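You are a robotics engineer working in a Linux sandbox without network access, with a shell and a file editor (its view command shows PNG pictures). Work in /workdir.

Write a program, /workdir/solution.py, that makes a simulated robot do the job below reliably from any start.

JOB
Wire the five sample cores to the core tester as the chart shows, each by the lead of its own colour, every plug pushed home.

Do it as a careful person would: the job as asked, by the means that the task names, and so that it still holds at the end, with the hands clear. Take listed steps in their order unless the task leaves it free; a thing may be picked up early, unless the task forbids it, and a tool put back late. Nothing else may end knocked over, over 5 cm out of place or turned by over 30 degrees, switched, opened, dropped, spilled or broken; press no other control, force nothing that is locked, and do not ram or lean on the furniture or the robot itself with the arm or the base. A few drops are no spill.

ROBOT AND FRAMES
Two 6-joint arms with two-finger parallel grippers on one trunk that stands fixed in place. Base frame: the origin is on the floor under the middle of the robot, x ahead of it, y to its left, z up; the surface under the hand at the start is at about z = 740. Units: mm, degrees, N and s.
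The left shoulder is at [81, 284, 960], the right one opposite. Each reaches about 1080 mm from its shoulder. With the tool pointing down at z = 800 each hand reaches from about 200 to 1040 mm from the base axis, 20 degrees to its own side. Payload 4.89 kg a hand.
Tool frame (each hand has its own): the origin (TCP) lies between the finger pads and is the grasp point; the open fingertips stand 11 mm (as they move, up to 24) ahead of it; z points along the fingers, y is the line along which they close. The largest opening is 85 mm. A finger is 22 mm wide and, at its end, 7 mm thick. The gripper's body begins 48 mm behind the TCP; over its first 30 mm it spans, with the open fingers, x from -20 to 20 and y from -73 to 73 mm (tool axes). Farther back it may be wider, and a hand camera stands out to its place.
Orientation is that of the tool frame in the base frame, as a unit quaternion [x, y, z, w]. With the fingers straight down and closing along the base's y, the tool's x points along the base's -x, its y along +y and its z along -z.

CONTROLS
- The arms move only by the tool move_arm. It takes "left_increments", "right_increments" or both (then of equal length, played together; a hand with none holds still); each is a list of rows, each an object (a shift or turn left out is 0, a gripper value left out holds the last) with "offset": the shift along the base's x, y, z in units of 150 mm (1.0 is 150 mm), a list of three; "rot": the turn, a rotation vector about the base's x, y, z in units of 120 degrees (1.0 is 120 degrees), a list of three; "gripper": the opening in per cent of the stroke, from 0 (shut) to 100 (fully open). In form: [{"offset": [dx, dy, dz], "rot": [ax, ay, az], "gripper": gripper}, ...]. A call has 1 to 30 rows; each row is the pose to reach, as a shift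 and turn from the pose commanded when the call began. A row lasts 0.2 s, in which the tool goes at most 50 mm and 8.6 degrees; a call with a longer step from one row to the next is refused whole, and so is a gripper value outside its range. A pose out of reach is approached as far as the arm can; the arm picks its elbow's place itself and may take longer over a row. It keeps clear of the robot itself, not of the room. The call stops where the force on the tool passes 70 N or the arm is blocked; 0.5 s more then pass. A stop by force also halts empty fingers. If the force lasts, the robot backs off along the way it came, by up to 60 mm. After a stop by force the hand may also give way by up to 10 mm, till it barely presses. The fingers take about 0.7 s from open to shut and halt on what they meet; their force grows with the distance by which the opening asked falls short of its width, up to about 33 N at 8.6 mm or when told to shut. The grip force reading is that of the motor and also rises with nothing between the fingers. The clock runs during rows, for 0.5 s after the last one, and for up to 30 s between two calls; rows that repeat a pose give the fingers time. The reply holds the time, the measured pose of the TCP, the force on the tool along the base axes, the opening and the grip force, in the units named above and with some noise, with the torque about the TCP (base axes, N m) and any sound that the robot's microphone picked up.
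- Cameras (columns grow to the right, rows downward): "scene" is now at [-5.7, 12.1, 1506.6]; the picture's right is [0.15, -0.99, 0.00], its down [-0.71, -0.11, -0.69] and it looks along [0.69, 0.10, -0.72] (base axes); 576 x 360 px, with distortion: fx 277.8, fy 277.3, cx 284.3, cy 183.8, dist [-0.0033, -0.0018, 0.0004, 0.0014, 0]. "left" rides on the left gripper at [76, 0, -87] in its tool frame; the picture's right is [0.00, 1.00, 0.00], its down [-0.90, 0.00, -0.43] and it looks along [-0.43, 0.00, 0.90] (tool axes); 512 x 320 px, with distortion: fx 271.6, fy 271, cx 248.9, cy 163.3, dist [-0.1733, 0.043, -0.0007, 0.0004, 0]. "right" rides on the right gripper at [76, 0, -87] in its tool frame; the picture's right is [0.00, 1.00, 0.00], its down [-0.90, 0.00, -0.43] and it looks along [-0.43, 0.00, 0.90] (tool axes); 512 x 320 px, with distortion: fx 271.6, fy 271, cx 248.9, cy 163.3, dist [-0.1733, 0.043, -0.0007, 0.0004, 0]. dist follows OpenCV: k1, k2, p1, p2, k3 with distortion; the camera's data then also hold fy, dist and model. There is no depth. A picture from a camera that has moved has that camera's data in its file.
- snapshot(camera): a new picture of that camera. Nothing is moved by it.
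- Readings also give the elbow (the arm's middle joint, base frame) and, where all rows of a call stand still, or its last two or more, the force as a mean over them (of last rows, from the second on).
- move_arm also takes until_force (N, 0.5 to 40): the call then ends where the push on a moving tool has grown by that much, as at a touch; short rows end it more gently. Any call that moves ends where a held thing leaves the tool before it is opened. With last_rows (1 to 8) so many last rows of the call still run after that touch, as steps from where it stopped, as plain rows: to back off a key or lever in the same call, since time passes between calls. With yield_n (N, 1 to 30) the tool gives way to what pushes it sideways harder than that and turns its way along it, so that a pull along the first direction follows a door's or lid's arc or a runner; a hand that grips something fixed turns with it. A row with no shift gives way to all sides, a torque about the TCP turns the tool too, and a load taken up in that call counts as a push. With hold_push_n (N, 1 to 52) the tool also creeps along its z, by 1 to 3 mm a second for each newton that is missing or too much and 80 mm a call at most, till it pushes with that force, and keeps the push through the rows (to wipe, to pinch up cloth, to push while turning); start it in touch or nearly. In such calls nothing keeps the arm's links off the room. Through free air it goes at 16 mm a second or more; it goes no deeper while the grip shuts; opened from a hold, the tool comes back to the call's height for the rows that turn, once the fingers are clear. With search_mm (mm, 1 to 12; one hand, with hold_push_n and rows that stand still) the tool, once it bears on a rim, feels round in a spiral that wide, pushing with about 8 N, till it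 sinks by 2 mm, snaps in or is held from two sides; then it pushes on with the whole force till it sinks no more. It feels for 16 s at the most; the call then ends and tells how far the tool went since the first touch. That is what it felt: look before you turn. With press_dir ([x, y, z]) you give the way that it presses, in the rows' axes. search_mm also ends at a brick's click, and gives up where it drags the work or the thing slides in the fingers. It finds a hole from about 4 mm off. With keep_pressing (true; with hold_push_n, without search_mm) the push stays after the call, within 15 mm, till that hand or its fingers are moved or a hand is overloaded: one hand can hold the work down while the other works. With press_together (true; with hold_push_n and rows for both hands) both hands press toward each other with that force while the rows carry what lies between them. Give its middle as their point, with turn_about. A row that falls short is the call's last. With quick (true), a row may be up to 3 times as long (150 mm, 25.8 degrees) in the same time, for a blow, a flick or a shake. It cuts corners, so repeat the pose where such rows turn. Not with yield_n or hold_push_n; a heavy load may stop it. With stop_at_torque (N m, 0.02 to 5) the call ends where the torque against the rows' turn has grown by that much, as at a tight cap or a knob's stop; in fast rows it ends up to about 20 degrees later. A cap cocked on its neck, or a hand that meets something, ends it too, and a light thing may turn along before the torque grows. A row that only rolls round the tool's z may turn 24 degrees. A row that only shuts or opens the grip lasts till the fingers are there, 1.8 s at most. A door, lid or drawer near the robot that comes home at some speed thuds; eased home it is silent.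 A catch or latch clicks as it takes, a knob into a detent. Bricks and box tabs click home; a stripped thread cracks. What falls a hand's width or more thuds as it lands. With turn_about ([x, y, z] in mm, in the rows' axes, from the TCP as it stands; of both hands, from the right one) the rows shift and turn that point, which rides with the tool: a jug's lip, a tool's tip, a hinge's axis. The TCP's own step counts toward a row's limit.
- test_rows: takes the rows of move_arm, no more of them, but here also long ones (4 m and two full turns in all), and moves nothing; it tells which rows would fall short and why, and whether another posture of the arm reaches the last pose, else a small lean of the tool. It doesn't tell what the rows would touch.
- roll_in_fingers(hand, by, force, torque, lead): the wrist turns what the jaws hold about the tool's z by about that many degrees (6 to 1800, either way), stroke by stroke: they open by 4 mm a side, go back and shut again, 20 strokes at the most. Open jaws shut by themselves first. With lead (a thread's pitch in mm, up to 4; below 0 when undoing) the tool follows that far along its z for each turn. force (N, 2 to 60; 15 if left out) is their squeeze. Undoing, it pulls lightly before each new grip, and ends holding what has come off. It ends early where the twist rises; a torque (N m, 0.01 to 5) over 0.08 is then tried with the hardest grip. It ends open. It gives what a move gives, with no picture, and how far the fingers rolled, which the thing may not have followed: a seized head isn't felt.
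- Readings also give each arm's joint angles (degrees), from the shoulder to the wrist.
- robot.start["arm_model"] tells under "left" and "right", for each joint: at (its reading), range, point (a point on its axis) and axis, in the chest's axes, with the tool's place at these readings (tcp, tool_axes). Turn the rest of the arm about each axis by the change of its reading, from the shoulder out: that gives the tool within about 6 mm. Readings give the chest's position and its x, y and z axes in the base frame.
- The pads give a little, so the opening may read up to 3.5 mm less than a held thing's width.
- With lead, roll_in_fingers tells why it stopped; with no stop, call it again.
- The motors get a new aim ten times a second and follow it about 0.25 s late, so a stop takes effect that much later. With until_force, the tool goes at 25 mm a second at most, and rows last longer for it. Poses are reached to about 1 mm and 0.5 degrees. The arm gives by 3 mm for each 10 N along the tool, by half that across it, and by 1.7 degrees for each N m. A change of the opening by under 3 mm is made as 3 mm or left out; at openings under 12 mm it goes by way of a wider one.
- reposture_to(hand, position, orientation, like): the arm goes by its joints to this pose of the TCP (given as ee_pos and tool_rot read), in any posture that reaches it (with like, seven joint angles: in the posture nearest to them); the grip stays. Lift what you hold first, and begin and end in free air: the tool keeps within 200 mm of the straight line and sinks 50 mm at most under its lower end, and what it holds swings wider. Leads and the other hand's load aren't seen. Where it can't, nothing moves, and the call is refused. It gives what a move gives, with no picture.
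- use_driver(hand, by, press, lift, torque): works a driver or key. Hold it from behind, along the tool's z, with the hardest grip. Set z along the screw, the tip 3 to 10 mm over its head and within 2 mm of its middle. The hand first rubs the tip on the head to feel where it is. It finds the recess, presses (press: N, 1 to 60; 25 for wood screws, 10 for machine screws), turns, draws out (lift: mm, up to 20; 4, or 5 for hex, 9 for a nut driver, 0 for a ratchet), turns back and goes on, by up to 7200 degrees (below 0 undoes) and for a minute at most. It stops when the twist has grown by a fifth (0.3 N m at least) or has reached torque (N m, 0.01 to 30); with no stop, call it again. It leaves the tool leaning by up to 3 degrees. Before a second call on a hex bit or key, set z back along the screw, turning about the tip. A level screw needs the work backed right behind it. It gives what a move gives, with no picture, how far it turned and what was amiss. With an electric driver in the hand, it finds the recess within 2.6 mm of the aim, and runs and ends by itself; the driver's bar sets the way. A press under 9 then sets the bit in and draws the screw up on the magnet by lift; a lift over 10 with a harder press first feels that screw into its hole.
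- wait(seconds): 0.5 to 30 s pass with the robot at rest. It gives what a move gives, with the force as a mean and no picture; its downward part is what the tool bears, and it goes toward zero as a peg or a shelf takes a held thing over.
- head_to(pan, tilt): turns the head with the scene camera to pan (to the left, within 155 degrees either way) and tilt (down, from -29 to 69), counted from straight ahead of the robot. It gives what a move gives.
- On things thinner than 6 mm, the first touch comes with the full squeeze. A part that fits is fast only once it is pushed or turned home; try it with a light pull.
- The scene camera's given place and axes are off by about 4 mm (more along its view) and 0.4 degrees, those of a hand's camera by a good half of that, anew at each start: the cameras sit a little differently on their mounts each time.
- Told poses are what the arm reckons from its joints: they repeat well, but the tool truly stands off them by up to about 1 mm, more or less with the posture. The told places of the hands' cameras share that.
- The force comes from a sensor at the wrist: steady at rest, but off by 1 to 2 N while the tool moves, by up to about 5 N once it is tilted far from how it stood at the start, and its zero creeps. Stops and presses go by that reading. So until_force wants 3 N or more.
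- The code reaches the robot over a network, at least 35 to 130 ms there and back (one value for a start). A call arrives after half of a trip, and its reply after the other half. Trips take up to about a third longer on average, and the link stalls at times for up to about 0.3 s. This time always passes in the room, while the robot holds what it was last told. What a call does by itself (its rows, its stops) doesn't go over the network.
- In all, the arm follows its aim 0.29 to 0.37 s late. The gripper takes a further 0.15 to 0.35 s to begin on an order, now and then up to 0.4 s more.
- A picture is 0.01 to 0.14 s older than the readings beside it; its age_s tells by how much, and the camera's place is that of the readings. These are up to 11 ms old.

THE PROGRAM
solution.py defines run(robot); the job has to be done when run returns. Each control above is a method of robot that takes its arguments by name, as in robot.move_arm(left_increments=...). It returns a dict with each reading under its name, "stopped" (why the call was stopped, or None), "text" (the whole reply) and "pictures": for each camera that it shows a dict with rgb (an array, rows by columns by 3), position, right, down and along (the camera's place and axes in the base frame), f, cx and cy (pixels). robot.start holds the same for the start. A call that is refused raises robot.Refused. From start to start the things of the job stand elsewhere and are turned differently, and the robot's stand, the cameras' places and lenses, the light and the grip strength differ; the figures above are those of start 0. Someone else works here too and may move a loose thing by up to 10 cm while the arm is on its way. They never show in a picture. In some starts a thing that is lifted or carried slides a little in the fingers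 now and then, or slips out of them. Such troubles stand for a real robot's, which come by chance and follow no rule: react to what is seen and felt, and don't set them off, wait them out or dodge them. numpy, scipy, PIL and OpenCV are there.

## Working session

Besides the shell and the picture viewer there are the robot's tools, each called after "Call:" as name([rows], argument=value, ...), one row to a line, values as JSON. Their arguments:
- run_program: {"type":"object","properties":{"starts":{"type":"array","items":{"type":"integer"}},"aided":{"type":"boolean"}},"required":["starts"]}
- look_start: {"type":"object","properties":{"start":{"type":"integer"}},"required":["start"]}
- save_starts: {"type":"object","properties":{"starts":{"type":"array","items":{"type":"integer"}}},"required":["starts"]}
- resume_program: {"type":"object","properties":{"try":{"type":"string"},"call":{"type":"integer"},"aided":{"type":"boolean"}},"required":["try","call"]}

Start 0 reads:
time_s: 0.0
left_ee_pos: [644.9, 376.7, 1038.0]
left_tool_rot: [-0.001, 1.0, -0.001, -0.001]
left_ft_force: [0.0, 0.0, 0.0]
left_moment: [0.0, 0.0, 0.0]
left_width: 85.1
left_gripper_force: 0.0
left_joint angles: [-9.0, 12.4, 0.0, 91.7, 103.9, 90.0, -9.0]
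left_elbow: [150.9, 426.9, 1375.0]
right_ee_pos: [656.6, -289.6, 1085.2]
right_tool_rot: [0.0, 1.0, 0.0, 0.0]
right_ft_force: [0.0, 0.0, 0.0]
right_moment: [0.0, 0.0, 0.0]
right_width: 85.1
right_gripper_force: 0.2
right_joint angles: [-0.4, 14.5, 0.0, 82.0, 96.5, 90.0, -0.4]
right_elbow: [166.0, -414.0, 1372.1]
chest position: [0.1, -0.1, 959.9]
chest axes: [[1.0, 0.0004, 0.0], [-0.0004, 1.0, 0.0], [0.0, 0.0, 1.0]]
head pan, tilt: [8.5, 46.1]
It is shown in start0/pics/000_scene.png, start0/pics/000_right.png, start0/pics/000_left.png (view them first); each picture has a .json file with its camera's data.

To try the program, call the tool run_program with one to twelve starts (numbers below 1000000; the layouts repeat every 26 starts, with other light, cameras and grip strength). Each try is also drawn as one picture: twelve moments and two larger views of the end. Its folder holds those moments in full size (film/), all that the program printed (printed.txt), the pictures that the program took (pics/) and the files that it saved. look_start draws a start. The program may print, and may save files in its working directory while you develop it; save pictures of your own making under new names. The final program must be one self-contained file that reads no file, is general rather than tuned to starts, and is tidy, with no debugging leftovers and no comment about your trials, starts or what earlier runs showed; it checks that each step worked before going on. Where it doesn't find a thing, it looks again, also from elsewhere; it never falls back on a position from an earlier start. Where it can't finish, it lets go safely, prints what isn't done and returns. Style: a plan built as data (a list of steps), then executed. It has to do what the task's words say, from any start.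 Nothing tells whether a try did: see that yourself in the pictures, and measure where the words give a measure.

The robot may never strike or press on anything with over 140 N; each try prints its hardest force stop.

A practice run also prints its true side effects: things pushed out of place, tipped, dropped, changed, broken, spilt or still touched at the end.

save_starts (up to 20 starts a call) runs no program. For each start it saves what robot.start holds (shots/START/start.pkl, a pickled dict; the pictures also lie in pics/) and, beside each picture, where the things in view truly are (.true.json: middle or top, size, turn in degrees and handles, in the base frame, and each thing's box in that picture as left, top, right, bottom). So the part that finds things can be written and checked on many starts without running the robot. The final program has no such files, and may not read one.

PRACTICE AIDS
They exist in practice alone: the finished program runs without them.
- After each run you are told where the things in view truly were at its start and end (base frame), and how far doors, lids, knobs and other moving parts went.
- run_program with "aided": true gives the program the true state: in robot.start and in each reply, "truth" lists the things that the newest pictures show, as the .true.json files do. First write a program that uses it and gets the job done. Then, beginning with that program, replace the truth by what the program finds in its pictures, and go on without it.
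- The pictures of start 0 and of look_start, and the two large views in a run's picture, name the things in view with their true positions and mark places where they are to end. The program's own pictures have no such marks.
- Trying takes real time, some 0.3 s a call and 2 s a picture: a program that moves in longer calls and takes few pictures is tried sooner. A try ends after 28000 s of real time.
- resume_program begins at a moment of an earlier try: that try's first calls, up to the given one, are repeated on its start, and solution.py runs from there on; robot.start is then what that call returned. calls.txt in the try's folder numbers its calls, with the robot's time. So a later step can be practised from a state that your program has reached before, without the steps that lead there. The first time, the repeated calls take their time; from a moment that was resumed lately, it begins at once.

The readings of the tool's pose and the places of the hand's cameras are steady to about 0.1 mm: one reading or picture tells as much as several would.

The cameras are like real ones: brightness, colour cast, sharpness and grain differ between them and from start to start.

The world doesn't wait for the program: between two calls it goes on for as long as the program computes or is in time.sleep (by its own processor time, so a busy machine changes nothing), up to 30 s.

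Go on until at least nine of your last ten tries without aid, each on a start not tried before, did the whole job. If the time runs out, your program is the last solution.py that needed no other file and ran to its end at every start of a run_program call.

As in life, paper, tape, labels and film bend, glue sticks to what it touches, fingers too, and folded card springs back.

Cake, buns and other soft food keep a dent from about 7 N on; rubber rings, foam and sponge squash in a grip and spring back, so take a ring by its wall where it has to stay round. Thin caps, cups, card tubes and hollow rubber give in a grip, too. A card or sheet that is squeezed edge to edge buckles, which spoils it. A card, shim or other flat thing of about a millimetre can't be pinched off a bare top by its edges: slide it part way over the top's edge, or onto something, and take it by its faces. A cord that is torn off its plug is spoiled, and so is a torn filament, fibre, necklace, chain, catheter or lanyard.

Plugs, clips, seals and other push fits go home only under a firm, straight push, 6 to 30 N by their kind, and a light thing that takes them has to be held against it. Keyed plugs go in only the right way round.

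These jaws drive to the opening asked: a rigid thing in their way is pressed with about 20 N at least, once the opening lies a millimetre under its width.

```bash
cd /workdir && ls -laR . | head -50 && cat start0/pics/*.json && nproc && free -g && python3 -V
```

```text
.:
total 16
drwxr-xr-x  4 agent agent 4096 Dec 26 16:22 .
drwxr-xr-x 22 root  root  4096 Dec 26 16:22 ..
drwxr-xr-x  2 agent agent 4096 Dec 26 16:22 pics
drwxr-xr-x  3 agent agent 4096 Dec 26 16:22 start0

./pics:
total 8
drwxr-xr-x 2 agent agent 4096 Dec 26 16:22 .
drwxr-xr-x 4 agent agent 4096 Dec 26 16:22 ..

./start0:
total 12
drwxr-xr-x 3 agent agent 4096 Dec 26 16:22 .
drwxr-xr-x 4 agent agent 4096 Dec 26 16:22 ..
drwxr-xr-x 2 agent agent 4096 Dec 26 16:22 pics

./start0/pics:
total 804
drwxr-xr-x 2 agent agent   4096 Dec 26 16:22 .
drwxr-xr-x 3 agent agent   4096 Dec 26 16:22 ..
-rw-r--r-- 1 agent agent    268 Jan  1  1970 000_left.json
-rw-r--r-- 1 agent agent 228740 Jan  1  1970 000_left.png
-rw-r--r-- 1 agent agent    272 Jan  1  1970 000_right.json
-rw-r--r-- 1 agent agent 248808 Jan  1  1970 000_right.png
-rw-r--r-- 1 agent agent    271 Jan  1  1970 000_scene.json
-rw-r--r-- 1 agent agent 320497 Jan  1  1970 000_scene.png
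{"position": [568.5, 376.6, 1126.1], "right": [-0.0003, 1.0, -0.0001], "down": [0.9037, 0.0003, 0.4283], "along": [0.4283, 0.0, -0.9037], "f": 271.6, "cx": 248.9, "cy": 163.3, "fy": 271.0, "dist": [-0.1733, 0.043, -0.0007, 0.0004, 0], "model": "radial", "age_s": 0.03}{"position": [581.1, -289.1, 1172.1], "right": [0.0003, 1.0, 0.0005], "down": [0.9032, -0.0004, 0.4292], "along": [0.4292, 0.0003, -0.9032], "f": 271.6, "cx": 248.9, "cy": 163.3, "fy": 271.0, "dist": [-0.1733, 0.043, -0.0007, 0.0004, 0], "model": "radial", "age_s": 0.018}{"position": [-5.7, 12.1, 1506.6], "right": [0.1489, -0.9889, 0.0], "down": [-0.7129, -0.1073, -0.693], "along": [0.6853, 0.1032, -0.7209], "f": 277.8, "cx": 284.3, "cy": 183.8, "fy": 277.3, "dist": [-0.0033, -0.0018, 0.0004, 0.0014, 0], "model": "radial", "age_s": 0.05}2
               total        used        free      shared  buff/cache   available
Mem:               3           0           3           0           0           3
Swap:              0           0           0
Python 3.13.15
```

View /workdir/start0/pics/000_scene.png

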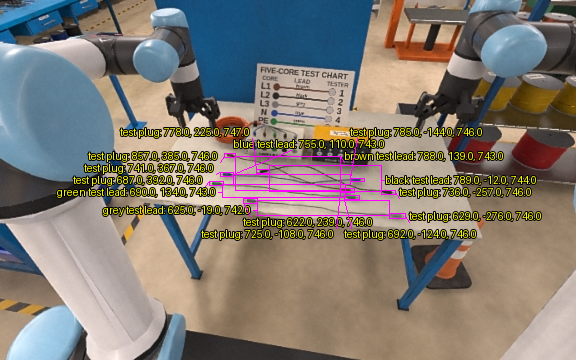

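View /workdir/start0/pics/000_right.png

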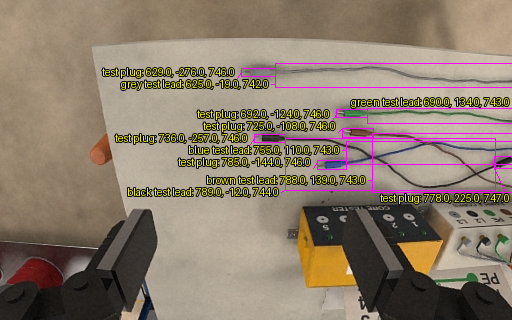

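View /workdir/start0/pics/000_left.png

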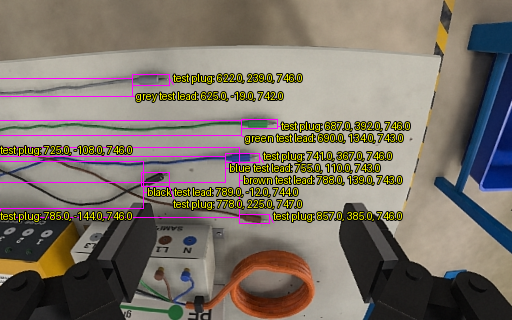

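Call:
save_starts(starts=[0,1,2,3,4,5,6,7,8,9,10,11,12,13,14,15,16,17,18,19])

```text
shots/0: start.pkl, pics/000_scene.true.json, pics/000_right.true.json, pics/000_left.true.json
shots/1: start.pkl, pics/000_scene.true.json, pics/000_right.true.json, pics/000_left.true.json
shots/2: start.pkl, pics/000_scene.true.json, pics/000_right.true.json, pics/000_left.true.json
shots/3: start.pkl, pics/000_scene.true.json, pics/000_right.true.json, pics/000_left.true.json
shots/4: start.pkl, pics/000_scene.true.json, pics/000_right.true.json, pics/000_left.true.json
shots/5: start.pkl, pics/000_scene.true.json, pics/000_right.true.json, pics/000_left.true.json
shots/6: start.pkl, pics/000_scene.true.json, pics/000_right.true.json, pics/000_left.true.json
shots/7: start.pkl, pics/000_scene.true.json, pics/000_right.true.json, pics/000_left.true.json
shots/8: start.pkl, pics/000_scene.true.json, pics/000_right.true.json, pics/000_left.true.json
shots/9: start.pkl, pics/000_scene.true.json, pics/000_right.true.json, pics/000_left.true.json
shots/10: start.pkl, pics/000_scene.true.json, pics/000_right.true.json, pics/000_left.true.json
shots/11: start.pkl, pics/000_scene.true.json, pics/000_right.true.json, pics/000_left.true.json
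shots/12: start.pkl, pics/000_scene.true.json, pics/000_right.true.json, pics/000_left.true.json
shots/13: start.pkl, pics/000_scene.true.json, pics/000_right.true.json, pics/000_left.true.json
shots/14: start.pkl, pics/000_scene.true.json, pics/000_right.true.json, pics/000_left.true.json
shots/15: start.pkl, pics/000_scene.true.json, pics/000_right.true.json, pics/000_left.true.json
shots/16: start.pkl, pics/000_scene.true.json, pics/000_right.true.json, pics/000_left.true.json
shots/17: start.pkl, pics/000_scene.true.json, pics/000_right.true.json, pics/000_left.true.json
shots/18: start.pkl, pics/000_scene.true.json, pics/000_right.true.json, pics/000_left.true.json
shots/19: start.pkl, pics/000_scene.true.json, pics/000_right.true.json, pics/000_left.true.json
```

Call:
look_start(start=1)

```text
time_s: 0.0
left_ee_pos: [505.1, 244.1, 1064.6]
left_tool_rot: [0.0, 1.0, 0.002, 0.0]
left_ft_force: [0.0, 0.0, 0.0]
left_moment: [0.0, 0.0, 0.0]
left_width: 85.2
left_gripper_force: 0.0
left_joint angles: [5.4, -3.3, 0.0, 104.7, 101.4, 90.2, 5.4]
left_elbow: [35.0, 415.2, 1383.9]
right_ee_pos: [615.6, -164.5, 1098.1]
right_tool_rot: [0.0, 1.0, 0.0, 0.001]
right_ft_force: [0.0, 0.0, 0.0]
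right_moment: [0.0, 0.0, 0.0]
right_width: 85.2
right_gripper_force: 0.0
right_joint angles: [12.0, 14.4, 0.0, 80.3, 94.7, 90.0, 12.1]
right_elbow: [162.1, -391.0, 1372.0]
chest position: [0.0, 0.1, 960.0]
chest axes: [[1.0, 0.0, 0.0], [0.0, 1.0, 0.0], [0.0, 0.0, 1.0]]
head pan, tilt: [3.4, 42.6]
pictures: runs/002_start1/pics/000_scene.png, runs/002_start1/pics/000_right.png, runs/002_start1/pics/000_left.png
```

```bash
cd /workdir && ls shots/0 shots/0/pics && for f in shots/0/pics/*.true.json; do echo $f; cat $f; echo; done; python3 -c "
import pickle
d=pickle.load(open('shots/0/start.pkl','rb'))
for k,v in d.items():
    if k=='pictures':
        for kk,vv in v.items(): print(kk,{a:(b if a!='rgb' else b.shape) for a,b in vv.items()})
    else: print(k,':',v)
"
```

```text
shots/0:
pics
start.pkl

shots/0/pics:
000_left.json
000_left.png
000_left.true.json
000_right.json
000_right.png
000_right.true.json
000_scene.json
000_scene.png
000_scene.true.json
shots/0/pics/000_left.true.json
{"time_s": 0.0, "things": [{"name": "grey test lead", "centre": [625.0, -19.0, 742.0], "corners": [[622.0, 215.0, 746.0], [629.0, -252.0, 746.0], [629.0, -252.0, 746.0], [622.0, 215.0, 746.0]], "top_z": 746.0, "box": [-18, 78, 132, 96]}, {"name": "test plug", "centre": [622.0, 239.0, 746.0], "size": [13.0, 13.0, 52.0], "yaw": 123.0, "tilt": 90, "foot_top_z": [740.0, 753.0], "box": [132, 74, 169, 85]}, {"name": "test plug", "centre": [629.0, -276.0, 746.0], "size": [13.0, 13.0, 52.0], "yaw": 4.0, "tilt": 90, "foot_top_z": [740.0, 753.0]}, {"name": "green test lead", "centre": [690.0, 134.0, 743.0], "corners": [[687.0, 368.0, 746.0], [691.0, -100.0, 746.0], [691.0, -100.0, 746.0], [687.0, 368.0, 746.0]], "top_z": 746.0, "box": [-19, 120, 241, 135]}, {"name": "test plug", "centre": [687.0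, 392.0, 746.0], "size": [13.0, 13.0, 52.0], "yaw": 1.0, "tilt": 90, "foot_top_z": [739.0, 754.0], "box": [241, 119, 277, 128]}, {"name": "test plug", "centre": [692.0, -124.0, 746.0], "size": [13.0, 13.0, 52.0], "yaw": 180.0, "tilt": 90, "foot_top_z": [739.0, 754.0]}, {"name": "brown test lead", "centre": [788.0, 139.0, 743.0], "corners": [[726.0, -84.0, 746.0], [726.0, -84.0, 746.0], [852.0, 362.0, 746.0], [852.0, 362.0, 746.0]], "top_z": 746.0, "box": [-10, 147, 239, 217]}, {"name": "test plug", "centre": [857.0, 385.0, 746.0], "size": [13.0, 13.0, 52.0], "yaw": -12.0, "tilt": 90, "foot_top_z": [739.0, 754.0], "box": [239, 214, 269, 223]}, {"name": "test plug", "centre": [725.0, -108.0, 746.0], "size": [13.0, 13.0, 52.0], "yaw": 176.0, "tilt": 90, "foot_top_z": [739.0, 754.0], "box": [-20, 146, -8, 154]}, {"name": "blue test lead", "centre": [755.0, 110.0, 743.0], "corners": [[743.0, 343.0, 746.0], [782.0, -121.0, 746.0], [782.0, -121.0, 746.0], [743.0, 343.0, 746.0]], "top_z": 746.0, "box": [-14, 156, 225, 182]}, {"name": "test plug", "centre": [741.0, 367.0, 746.0], "size": [13.0, 13.0, 52.0], "yaw": -177.0, "tilt": 90, "foot_top_z": [739.0, 754.0], "box": [225, 153, 259, 162]}, {"name": "test plug", "centre": [785.0, -144.0, 746.0], "size": [13.0, 13.0, 52.0], "yaw": 7.0, "tilt": 90, "foot_top_z": [739.0, 754.0], "box": [-20, 175, -13, 182]}, {"name": "black test lead", "centre": [789.0, -12.0, 744.0], "corners": [[737.0, -233.0, 746.0], [737.0, -233.0, 746.0], [788.0, 204.0, 747.0], [788.0, 204.0, 747.0]], "top_z": 747.0, "box": [-20, 161, 143, 208]}, {"name": "test plug", "centre": [778.0, 225.0, 747.0], "size": [13.0, 13.0, 52.0], "yaw": 11.0, "tilt": 88, "foot_top_z": [738.0, 755.0], "box": [141, 172, 169, 186]}, {"name": "test plug", "centre": [736.0, -257.0,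 746.0], "size": [13.0, 13.0, 52.0], "yaw": 176.0, "tilt": 90, "foot_top_z": [739.0, 754.0]}]}
shots/0/pics/000_right.true.json
{"time_s": 0.0, "things": [{"name": "grey test lead", "centre": [625.0, -19.0, 742.0], "corners": [[622.0, 215.0, 746.0], [629.0, -252.0, 746.0], [629.0, -252.0, 746.0], [622.0, 215.0, 746.0]], "top_z": 746.0, "box": [275, 63, 517, 87]}, {"name": "test plug", "centre": [622.0, 239.0, 746.0], "size": [13.0, 13.0, 52.0], "yaw": 123.0, "tilt": 90, "foot_top_z": [740.0, 753.0]}, {"name": "test plug", "centre": [629.0, -276.0, 746.0], "size": [13.0, 13.0, 52.0], "yaw": 4.0, "tilt": 90, "foot_top_z": [740.0, 753.0], "box": [241, 68, 275, 76]}, {"name": "green test lead", "centre": [690.0, 134.0, 743.0], "corners": [[687.0, 368.0, 746.0], [691.0, -100.0, 746.0], [691.0, -100.0, 746.0], [687.0, 368.0, 746.0]], "top_z": 746.0, "box": [367, 108, 518, 123]}, {"name": "test plug", "centre": [687.0, 392.0, 746.0], "size": [13.0, 13.0, 52.0], "yaw": 1.0, "tilt": 90, "foot_top_z": [739.0, 754.0]}, {"name": "test plug", "centre": [692.0, -124.0, 746.0], "size": [13.0, 13.0, 52.0], "yaw": 180.0, "tilt": 90, "foot_top_z": [739.0, 754.0], "box": [336, 109, 367, 117]}, {"name": "brown test lead", "centre": [788.0, 139.0, 743.0], "corners": [[726.0, -84.0, 746.0], [726.0, -84.0, 746.0], [852.0, 362.0, 746.0], [852.0, 362.0, 746.0]], "top_z": 746.0, "box": [372, 133, 518, 192]}, {"name": "test plug", "centre": [857.0, 385.0, 746.0], "size": [13.0, 13.0, 52.0], "yaw": -12.0, "tilt": 90, "foot_top_z": [739.0, 754.0]}, {"name": "test plug", "centre": [725.0, -108.0, 746.0], "size": [13.0, 13.0, 52.0], "yaw": 176.0, "tilt": 90, "foot_top_z": [739.0, 754.0], "box": [342, 128, 373, 137]}, {"name": "blue test lead", "centre": [755.0, 110.0, 743.0], "corners": [[743.0, 343.0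, 746.0], [782.0, -121.0, 746.0], [782.0, -121.0, 746.0], [743.0, 343.0, 746.0]], "top_z": 746.0, "box": [346, 141, 518, 164]}, {"name": "test plug", "centre": [741.0, 367.0, 746.0], "size": [13.0, 13.0, 52.0], "yaw": -177.0, "tilt": 90, "foot_top_z": [739.0, 754.0]}, {"name": "test plug", "centre": [785.0, -144.0, 746.0], "size": [13.0, 13.0, 52.0], "yaw": 7.0, "tilt": 90, "foot_top_z": [739.0, 754.0], "box": [317, 160, 346, 169]}, {"name": "black test lead", "centre": [789.0, -12.0, 744.0], "corners": [[737.0, -233.0, 746.0], [737.0, -233.0, 746.0], [788.0, 204.0, 747.0], [788.0, 204.0, 747.0]], "top_z": 747.0, "box": [285, 138, 495, 190]}, {"name": "test plug", "centre": [778.0, 225.0, 747.0], "size": [13.0, 13.0, 52.0], "yaw": 11.0, "tilt": 88, "foot_top_z": [738.0, 755.0], "box": [494, 156, 517, 168]}, {"name": "test plug", "centre": [736.0, -257.0, 746.0], "size": [13.0, 13.0, 52.0], "yaw": 176.0, "tilt": 90, "foot_top_z": [739.0, 754.0], "box": [254, 134, 285, 142]}]}
shots/0/pics/000_scene.true.json
{"time_s": 0.0, "things": [{"name": "grey test lead", "centre": [625.0, -19.0, 742.0], "corners": [[622.0, 215.0, 746.0], [629.0, -252.0, 746.0], [629.0, -252.0, 746.0], [622.0, 215.0, 746.0]], "top_z": 746.0, "box": [257, 200, 389, 215]}, {"name": "test plug", "centre": [622.0, 239.0, 746.0], "size": [13.0, 13.0, 52.0], "yaw": 123.0, "tilt": 90, "foot_top_z": [740.0, 753.0], "box": [243, 198, 257, 203]}, {"name": "test plug", "centre": [629.0, -276.0, 746.0], "size": [13.0, 13.0, 52.0], "yaw": 4.0, "tilt": 90, "foot_top_z": [740.0, 753.0], "box": [389, 213, 405, 218]}, {"name": "green test lead", "centre": [690.0, 134.0, 743.0], "corners": [[687.0, 368.0, 746.0], [691.0, -100.0, 746.0], [691.0, -100.0, 746.0], [687.0, 368.0, 746.0]], "top_z": 746.0, "box": [222, 184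, 345, 197]}, {"name": "test plug", "centre": [687.0, 392.0, 746.0], "size": [13.0, 13.0, 52.0], "yaw": 1.0, "tilt": 90, "foot_top_z": [739.0, 754.0], "box": [209, 181, 223, 185]}, {"name": "test plug", "centre": [692.0, -124.0, 746.0], "size": [13.0, 13.0, 52.0], "yaw": 180.0, "tilt": 90, "foot_top_z": [739.0, 754.0], "box": [344, 195, 359, 199]}, {"name": "brown test lead", "centre": [788.0, 139.0, 743.0], "corners": [[726.0, -84.0, 746.0], [726.0, -84.0, 746.0], [852.0, 362.0, 746.0], [852.0, 362.0, 746.0]], "top_z": 746.0, "box": [235, 156, 340, 190]}, {"name": "test plug", "centre": [857.0, 385.0, 746.0], "size": [13.0, 13.0, 52.0], "yaw": -12.0, "tilt": 90, "foot_top_z": [739.0, 754.0], "box": [224, 153, 235, 157]}, {"name": "test plug", "centre": [725.0, -108.0, 746.0], "size": [13.0, 13.0, 52.0], "yaw": 176.0, "tilt": 90, "foot_top_z": [739.0, 754.0], "box": [340, 188, 354, 192]}, {"name": "blue test lead", "centre": [755.0, 110.0, 743.0], "corners": [[743.0, 343.0, 746.0], [782.0, -121.0, 746.0], [782.0, -121.0, 746.0], [743.0, 343.0, 746.0]], "top_z": 746.0, "box": [233, 174, 350, 184]}, {"name": "test plug", "centre": [741.0, 367.0, 746.0], "size": [13.0, 13.0, 52.0], "yaw": -177.0, "tilt": 90, "foot_top_z": [739.0, 754.0], "box": [220, 172, 233, 176]}, {"name": "test plug", "centre": [785.0, -144.0, 746.0], "size": [13.0, 13.0, 52.0], "yaw": 7.0, "tilt": 90, "foot_top_z": [739.0, 754.0], "box": [350, 178, 364, 181]}, {"name": "black test lead", "centre": [789.0, -12.0, 744.0], "corners": [[737.0, -233.0, 746.0], [737.0, -233.0, 746.0], [788.0, 204.0, 747.0], [788.0, 204.0, 747.0]], "top_z": 747.0, "box": [269, 165, 381, 191]}, {"name": "test plug", "centre": [778.0, 225.0, 747.0], "size": [13.0, 13.0, 52.0], "yaw": 11.0, "tilt": 88, "foot_top_z": [738.0, 755.0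], "box": [256, 169, 269, 173]}, {"name": "test plug", "centre": [736.0, -257.0, 746.0], "size": [13.0, 13.0, 52.0], "yaw": 176.0, "tilt": 90, "foot_top_z": [739.0, 754.0], "box": [381, 190, 395, 194]}]}
stopped : None
text : time_s: 0.0
left_ee_pos: [644.9, 376.7, 1038.0]
left_tool_rot: [-0.001, 1.0, -0.001, -0.001]
left_ft_force: [0.0, 0.0, 0.0]
left_moment: [0.0, 0.0, 0.0]
left_width: 85.1
left_gripper_force: 0.0
left_joint angles: [-9.0, 12.4, 0.0, 91.7, 103.9, 90.0, -9.0]
left_elbow: [150.9, 426.9, 1375.0]
right_ee_pos: [656.6, -289.6, 1085.2]
right_tool_rot: [0.0, 1.0, 0.0, 0.0]
right_ft_force: [0.0, 0.0, 0.0]
right_moment: [0.0, 0.0, 0.0]
right_width: 85.1
right_gripper_force: 0.2
right_joint angles: [-0.4, 14.5, 0.0, 82.0, 96.5, 90.0, -0.4]
right_elbow: [166.0, -414.0, 1372.1]
chest position: [0.1, -0.1, 959.9]
chest axes: [[1.0, 0.0004, 0.0], [-0.0004, 1.0, 0.0], [0.0, 0.0, 1.0]]
head pan, tilt: [8.5, 46.1]
time_s : 0.0
left_ee_pos : [644.9, 376.7, 1038.0]
left_tool_rot : [-0.001, 1.0, -0.001, -0.001]
left_ft_force : [0.0, 0.0, 0.0]
left_moment : [0.0, 0.0, 0.0]
left_width : 85.1
left_gripper_force : 0.0
left_joint angles : [-9.0, 12.4, 0.0, 91.7, 103.9, 90.0, -9.0]
left_elbow : [150.9, 426.9, 1375.0]
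right_ee_pos : [656.6, -289.6, 1085.2]
right_tool_rot : [0.0, 1.0, 0.0, 0.0]
right_ft_force : [0.0, 0.0, 0.0]
right_moment : [0.0, 0.0, 0.0]
right_width : 85.1
right_gripper_force : 0.2
right_joint angles : [-0.4, 14.5, 0.0, 82.0, 96.5, 90.0, -0.4]
right_elbow : [166.0, -414.0, 1372.1]
chest position : [0.1, -0.1, 959.9]
chest axes : [[1.0, 0.0004, 0.0], [-0.0004, 1.0, 0.0], [0.0, 0.0, 1.0]]
head pan, tilt : [8.5, 46.1]
scene {'position': array([  -5.7,   12.1, 1506.6]), 'right': array([ 0.1489, -0.9889,  0.    ]), 'down': array([-0.7129, -0.1073, -0.693 ]), 'along': array([ 0.6853,  0.1032, -0.7209]), 'f': 277.8, 'cx': 284.3, 'cy': 183.8, 'fy': 277.3, 'dist': array([-0.0033, -0.0018,  0.0004,  0.0014,  0.    ]), 'model': 'radial', 'age_s': 0.05, 'rgb': (360, 576, 3)}
right {'position': array([ 581.1, -289.1, 1172.1]), 'right': array([3.e-04, 1.e+00, 5.e-04]), 'down': array([ 9.032e-01, -4.000e-04,  4.292e-01]), 'along': array([ 4.292e-01,  3.000e-04, -9.032e-01]), 'f': 271.6, 'cx': 248.9, 'cy': 163.3, 'fy': 271.0, 'dist': array([-0.1733,  0.043 , -0.0007,  0.0004,  0.    ]), 'model': 'radial', 'age_s': 0.018, 'rgb': (320, 512, 3)}
left {'position': array([ 568.5,  376.6, 1126.1]), 'right': array([-3.e-04,  1.e+00, -1.e-04]), 'down': array([9.037e-01, 3.000e-04, 4.283e-01]), 'along': array([ 0.4283,  0.    , -0.9037]), 'f': 271.6, 'cx': 248.9, 'cy': 163.3, 'fy': 271.0, 'dist': array([-0.1733,  0.043 , -0.0007,  0.0004,  0.    ]), 'model': 'radial', 'age_s': 0.03, 'rgb': (320, 512, 3)}
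arm_model : {'left': {'at': [-8.98, 12.38, 0.0, 91.65, 103.95, 89.96, -8.95], 'range': [[-170.0, 170.0], [-95.0, 112.0], [0.0, 0.0], [2.0, 164.0], [-66.0, 273.0], [-170.0, 170.0], [-175.0, 175.0]], 'point': [[60.0, 420.0, 0.0], [81.6, 283.7, 0.0], [81.6, 283.7, 0.0], [151.1, 427.3, 415.1], [526.7, 486.7, 320.1], [546.6, 361.2, 320.1], [645.2, 376.8, 219.9]], 'axis': [[0.0, 0.0, -1.0], [-0.1561, 0.9877, 0.0], [0.0, 0.0, 0.0], [-0.1561, 0.9877, 0.0], [0.1561, -0.9877, 0.0], [0.9877, 0.1561, -0.0015], [0.0013, 0.0009, 1.0]], 'slides': [False, False, False, False, False, False, False], 'tcp': [645.0, 376.6, 77.9], 'tool_axes': [[-1.0, -0.0006, 0.0013], [-0.0006, 1.0, -0.0009], [-0.0013, -0.0009, -1.0]]}, 'right': {'at': [-0.37, 14.46, 0.0, 82.0, 96.46, 90.01, -0.37], 'range': [[-170.0, 170.0], [-95.0, 112.0], [0.0, 0.0], [2.0, 164.0], [-66.0, 273.0], [-170.0, 170.0], [-175.0, 175.0]], 'point': [[60.0, -420.0, 0.0], [60.9, -282.0, 0.0], [60.9, -282.0, 0.0], [166.2, -413.7, 411.5], [555.7, -416.2, 367.4], [556.5, -289.2, 367.4], [656.5, -289.8, 267.4]], 'axis': [[0.0, 0.0, 1.0], [0.0064, 1.0, 0.0], [0.0, 0.0, 0.0], [0.0064, 1.0, 0.0], [-0.0064, -1.0, 0.0], [-1.0, 0.0064, 0.0002], [-0.0002, -0.0001, -1.0]], 'slides': [False, False, False, False, False, False, False], 'tcp': [656.5, -289.8, 125.3], 'tool_axes': [[-1.0, -0.0001, 0.0002], [-0.0001, 1.0, -0.0001], [-0.0002, -0.0001, -1.0]]}}
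```

Call:
save_starts(starts=[20,21,22,23,24,25])

```text
shots/20: start.pkl, pics/000_scene.true.json, pics/000_right.true.json, pics/000_left.true.json
shots/21: start.pkl, pics/000_scene.true.json, pics/000_right.true.json, pics/000_left.true.json
shots/22: start.pkl, pics/000_scene.true.json, pics/000_right.true.json, pics/000_left.true.json
shots/23: start.pkl, pics/000_scene.true.json, pics/000_right.true.json, pics/000_left.true.json
shots/24: start.pkl, pics/000_scene.true.json, pics/000_right.true.json, pics/000_left.true.json
shots/25: start.pkl, pics/000_scene.true.json, pics/000_right.true.json, pics/000_left.true.json
```

```bash
cd /workdir && mkdir -p tmp && cat > tmp/up.py <<'E'
import sys,cv2
# up.py in out scale [x0 y0 x1 y1]
im=cv2.imread(sys.argv[1]); s=float(sys.argv[3])
if len(sys.argv)>4:
    x0,y0,x1,y1=map(int,sys.argv[4:8]); im=im[y0:y1,x0:x1]
cv2.imwrite(sys.argv[2],cv2.resize(im,None,fx=s,fy=s,interpolation=cv2.INTER_CUBIC))
E
python3 tmp/up.py shots/0/pics/000_scene.png tmp/a.png 5 170 40 450 240
python3 tmp/up.py shots/0/pics/000_right.png tmp/b.png 3
python3 tmp/up.py shots/0/pics/000_left.png tmp/c.png 3
```

```text
(no output)
```

View /workdir/tmp/a.png

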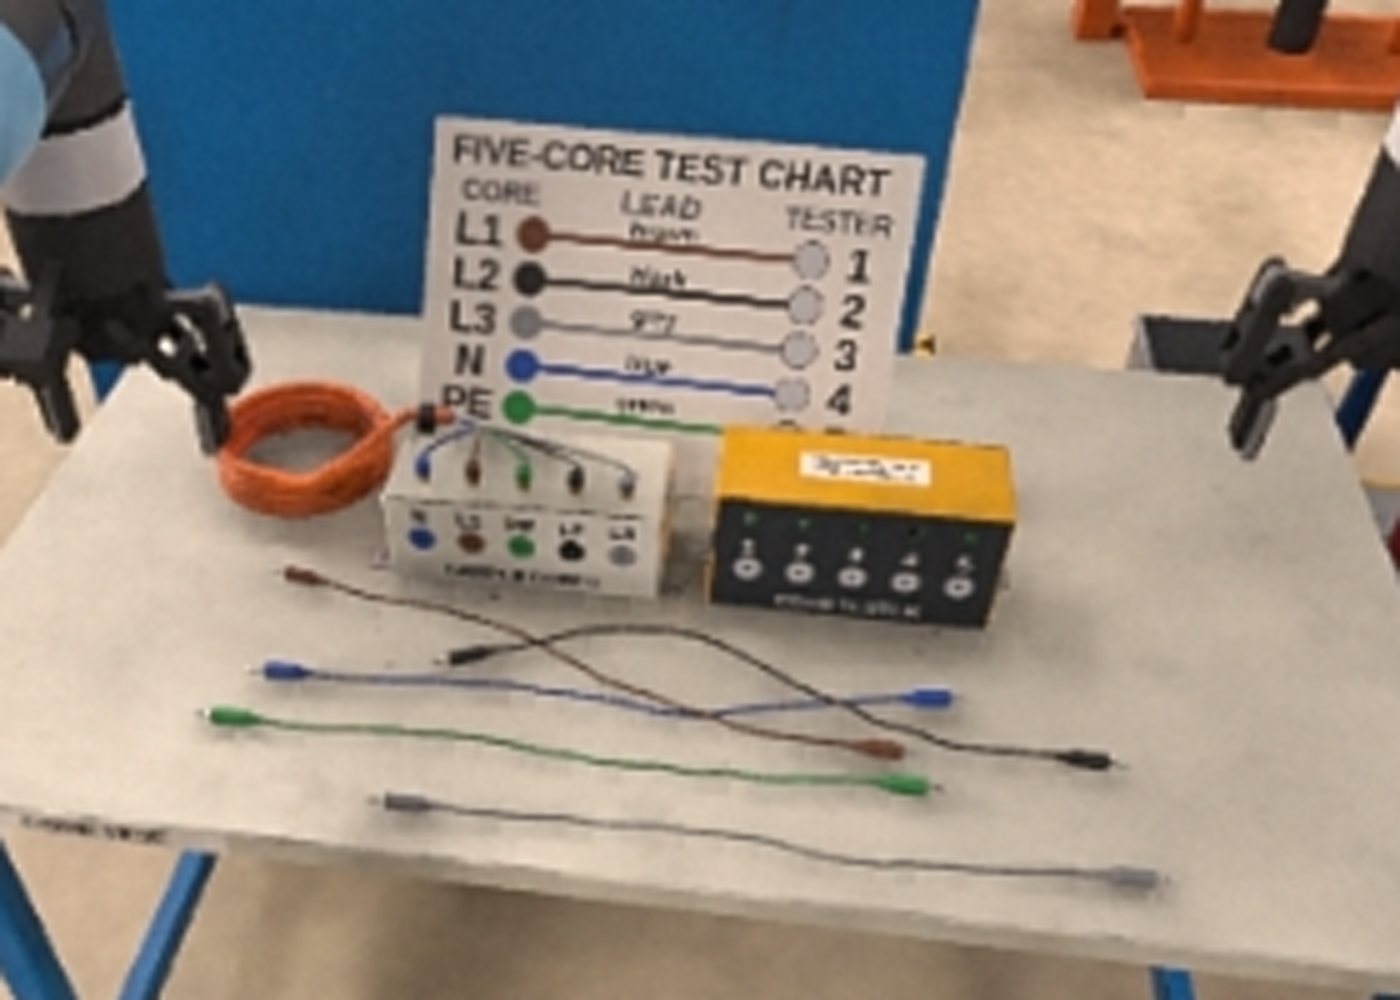

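View /workdir/tmp/b.png

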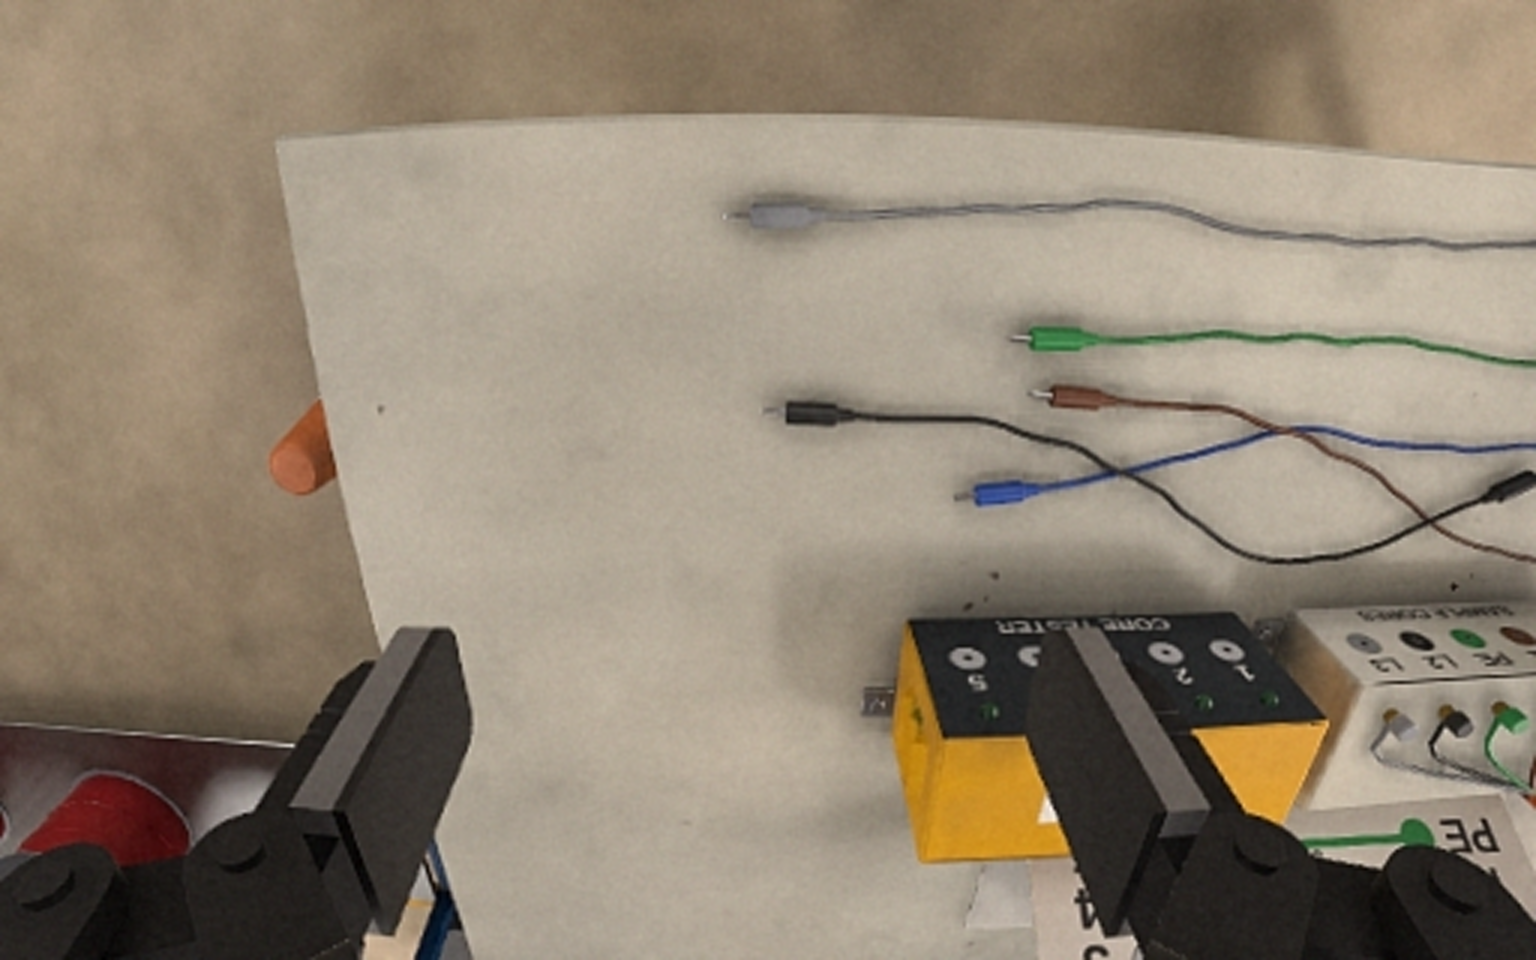

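View /workdir/tmp/c.png

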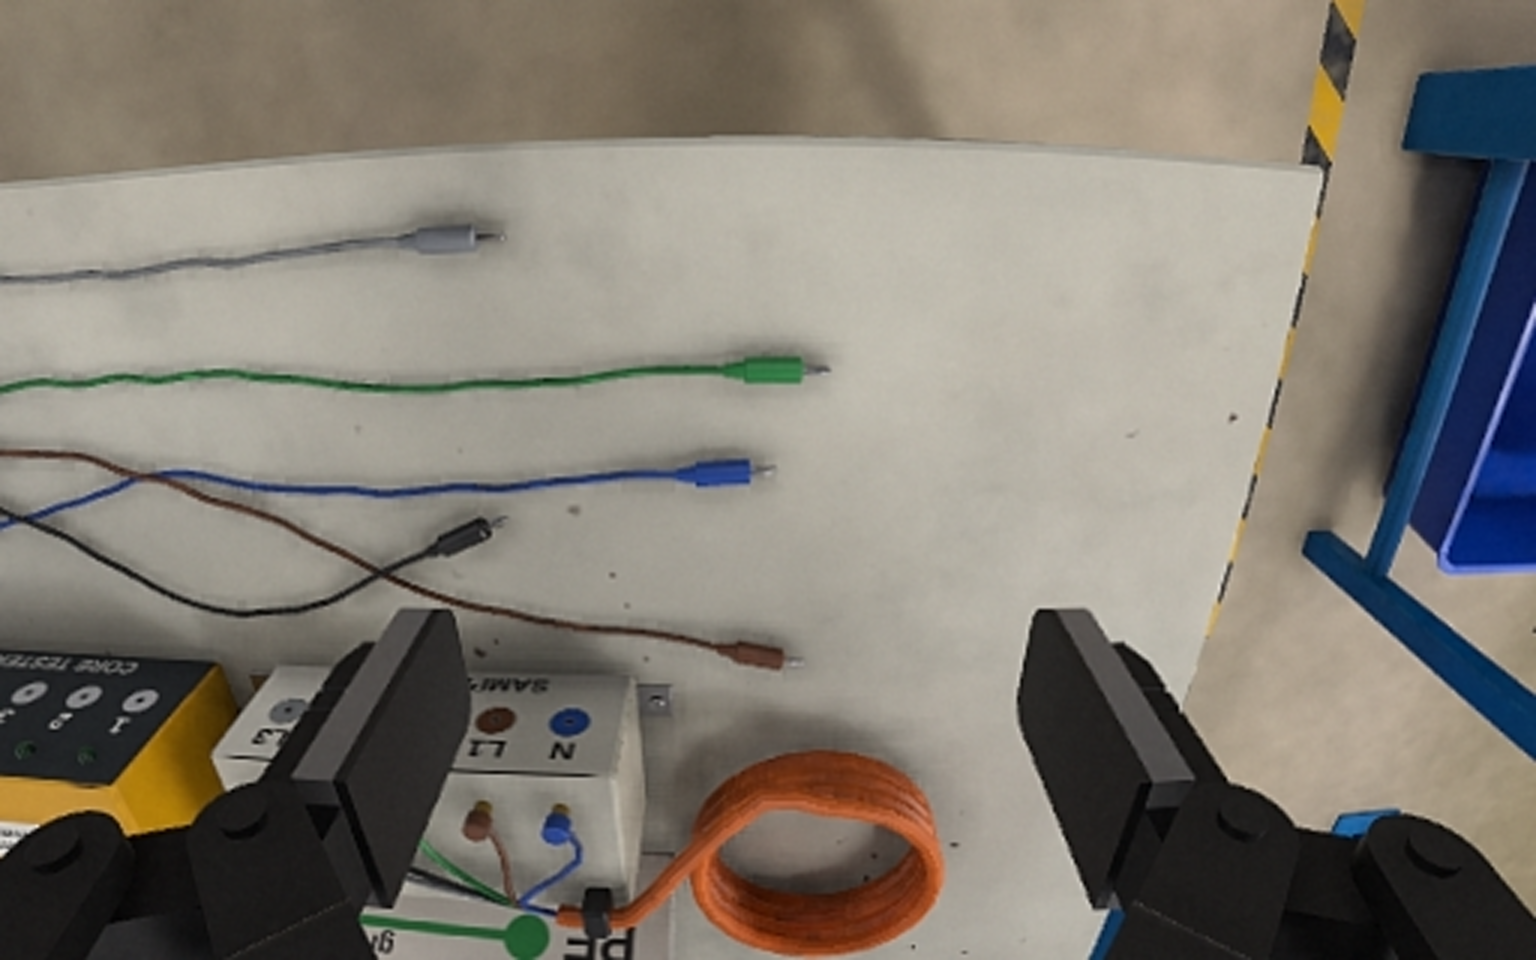

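```bash
cd /workdir && cat > tmp/mont.py <<'E'
import cv2,pickle,numpy as np
def proj(c,P):
    d=np.array(P)-c['position']; z=d@c['along']; return c['cx']+c['f']*(d@c['right'])/z, c['cy']+c['f']*(d@c['down'])/z
for k,g in enumerate([range(0,6),range(6,12),range(12,18),range(18,24),range(24,26)]):
    ims=[]
    for s in g:
        d=pickle.load(open(f'shots/{s}/start.pkl','rb')); c=d['pictures']['scene']
        u,v=proj(c,[830,0,800]); u=int(u);v=int(v)
        im=np.pad(c['rgb'],((100,100),(100,100),(0,0)))[v+100-105:v+100+75,u+100-130:u+100+130,::-1]
        im=cv2.resize(im,None,fx=3,fy=3,interpolation=cv2.INTER_CUBIC)
        cv2.putText(im,str(s),(10,40),0,1.3,(0,255,255),3)
        ims.append(im)
    while len(ims)<6: ims.append(np.zeros_like(ims[0]))
    cv2.imwrite(f'tmp/m{k}.png',np.vstack([np.hstack(ims[i:i+2]) for i in (0,2,4)]))
E
python3 tmp/mont.py
```

```text
(no output)
```

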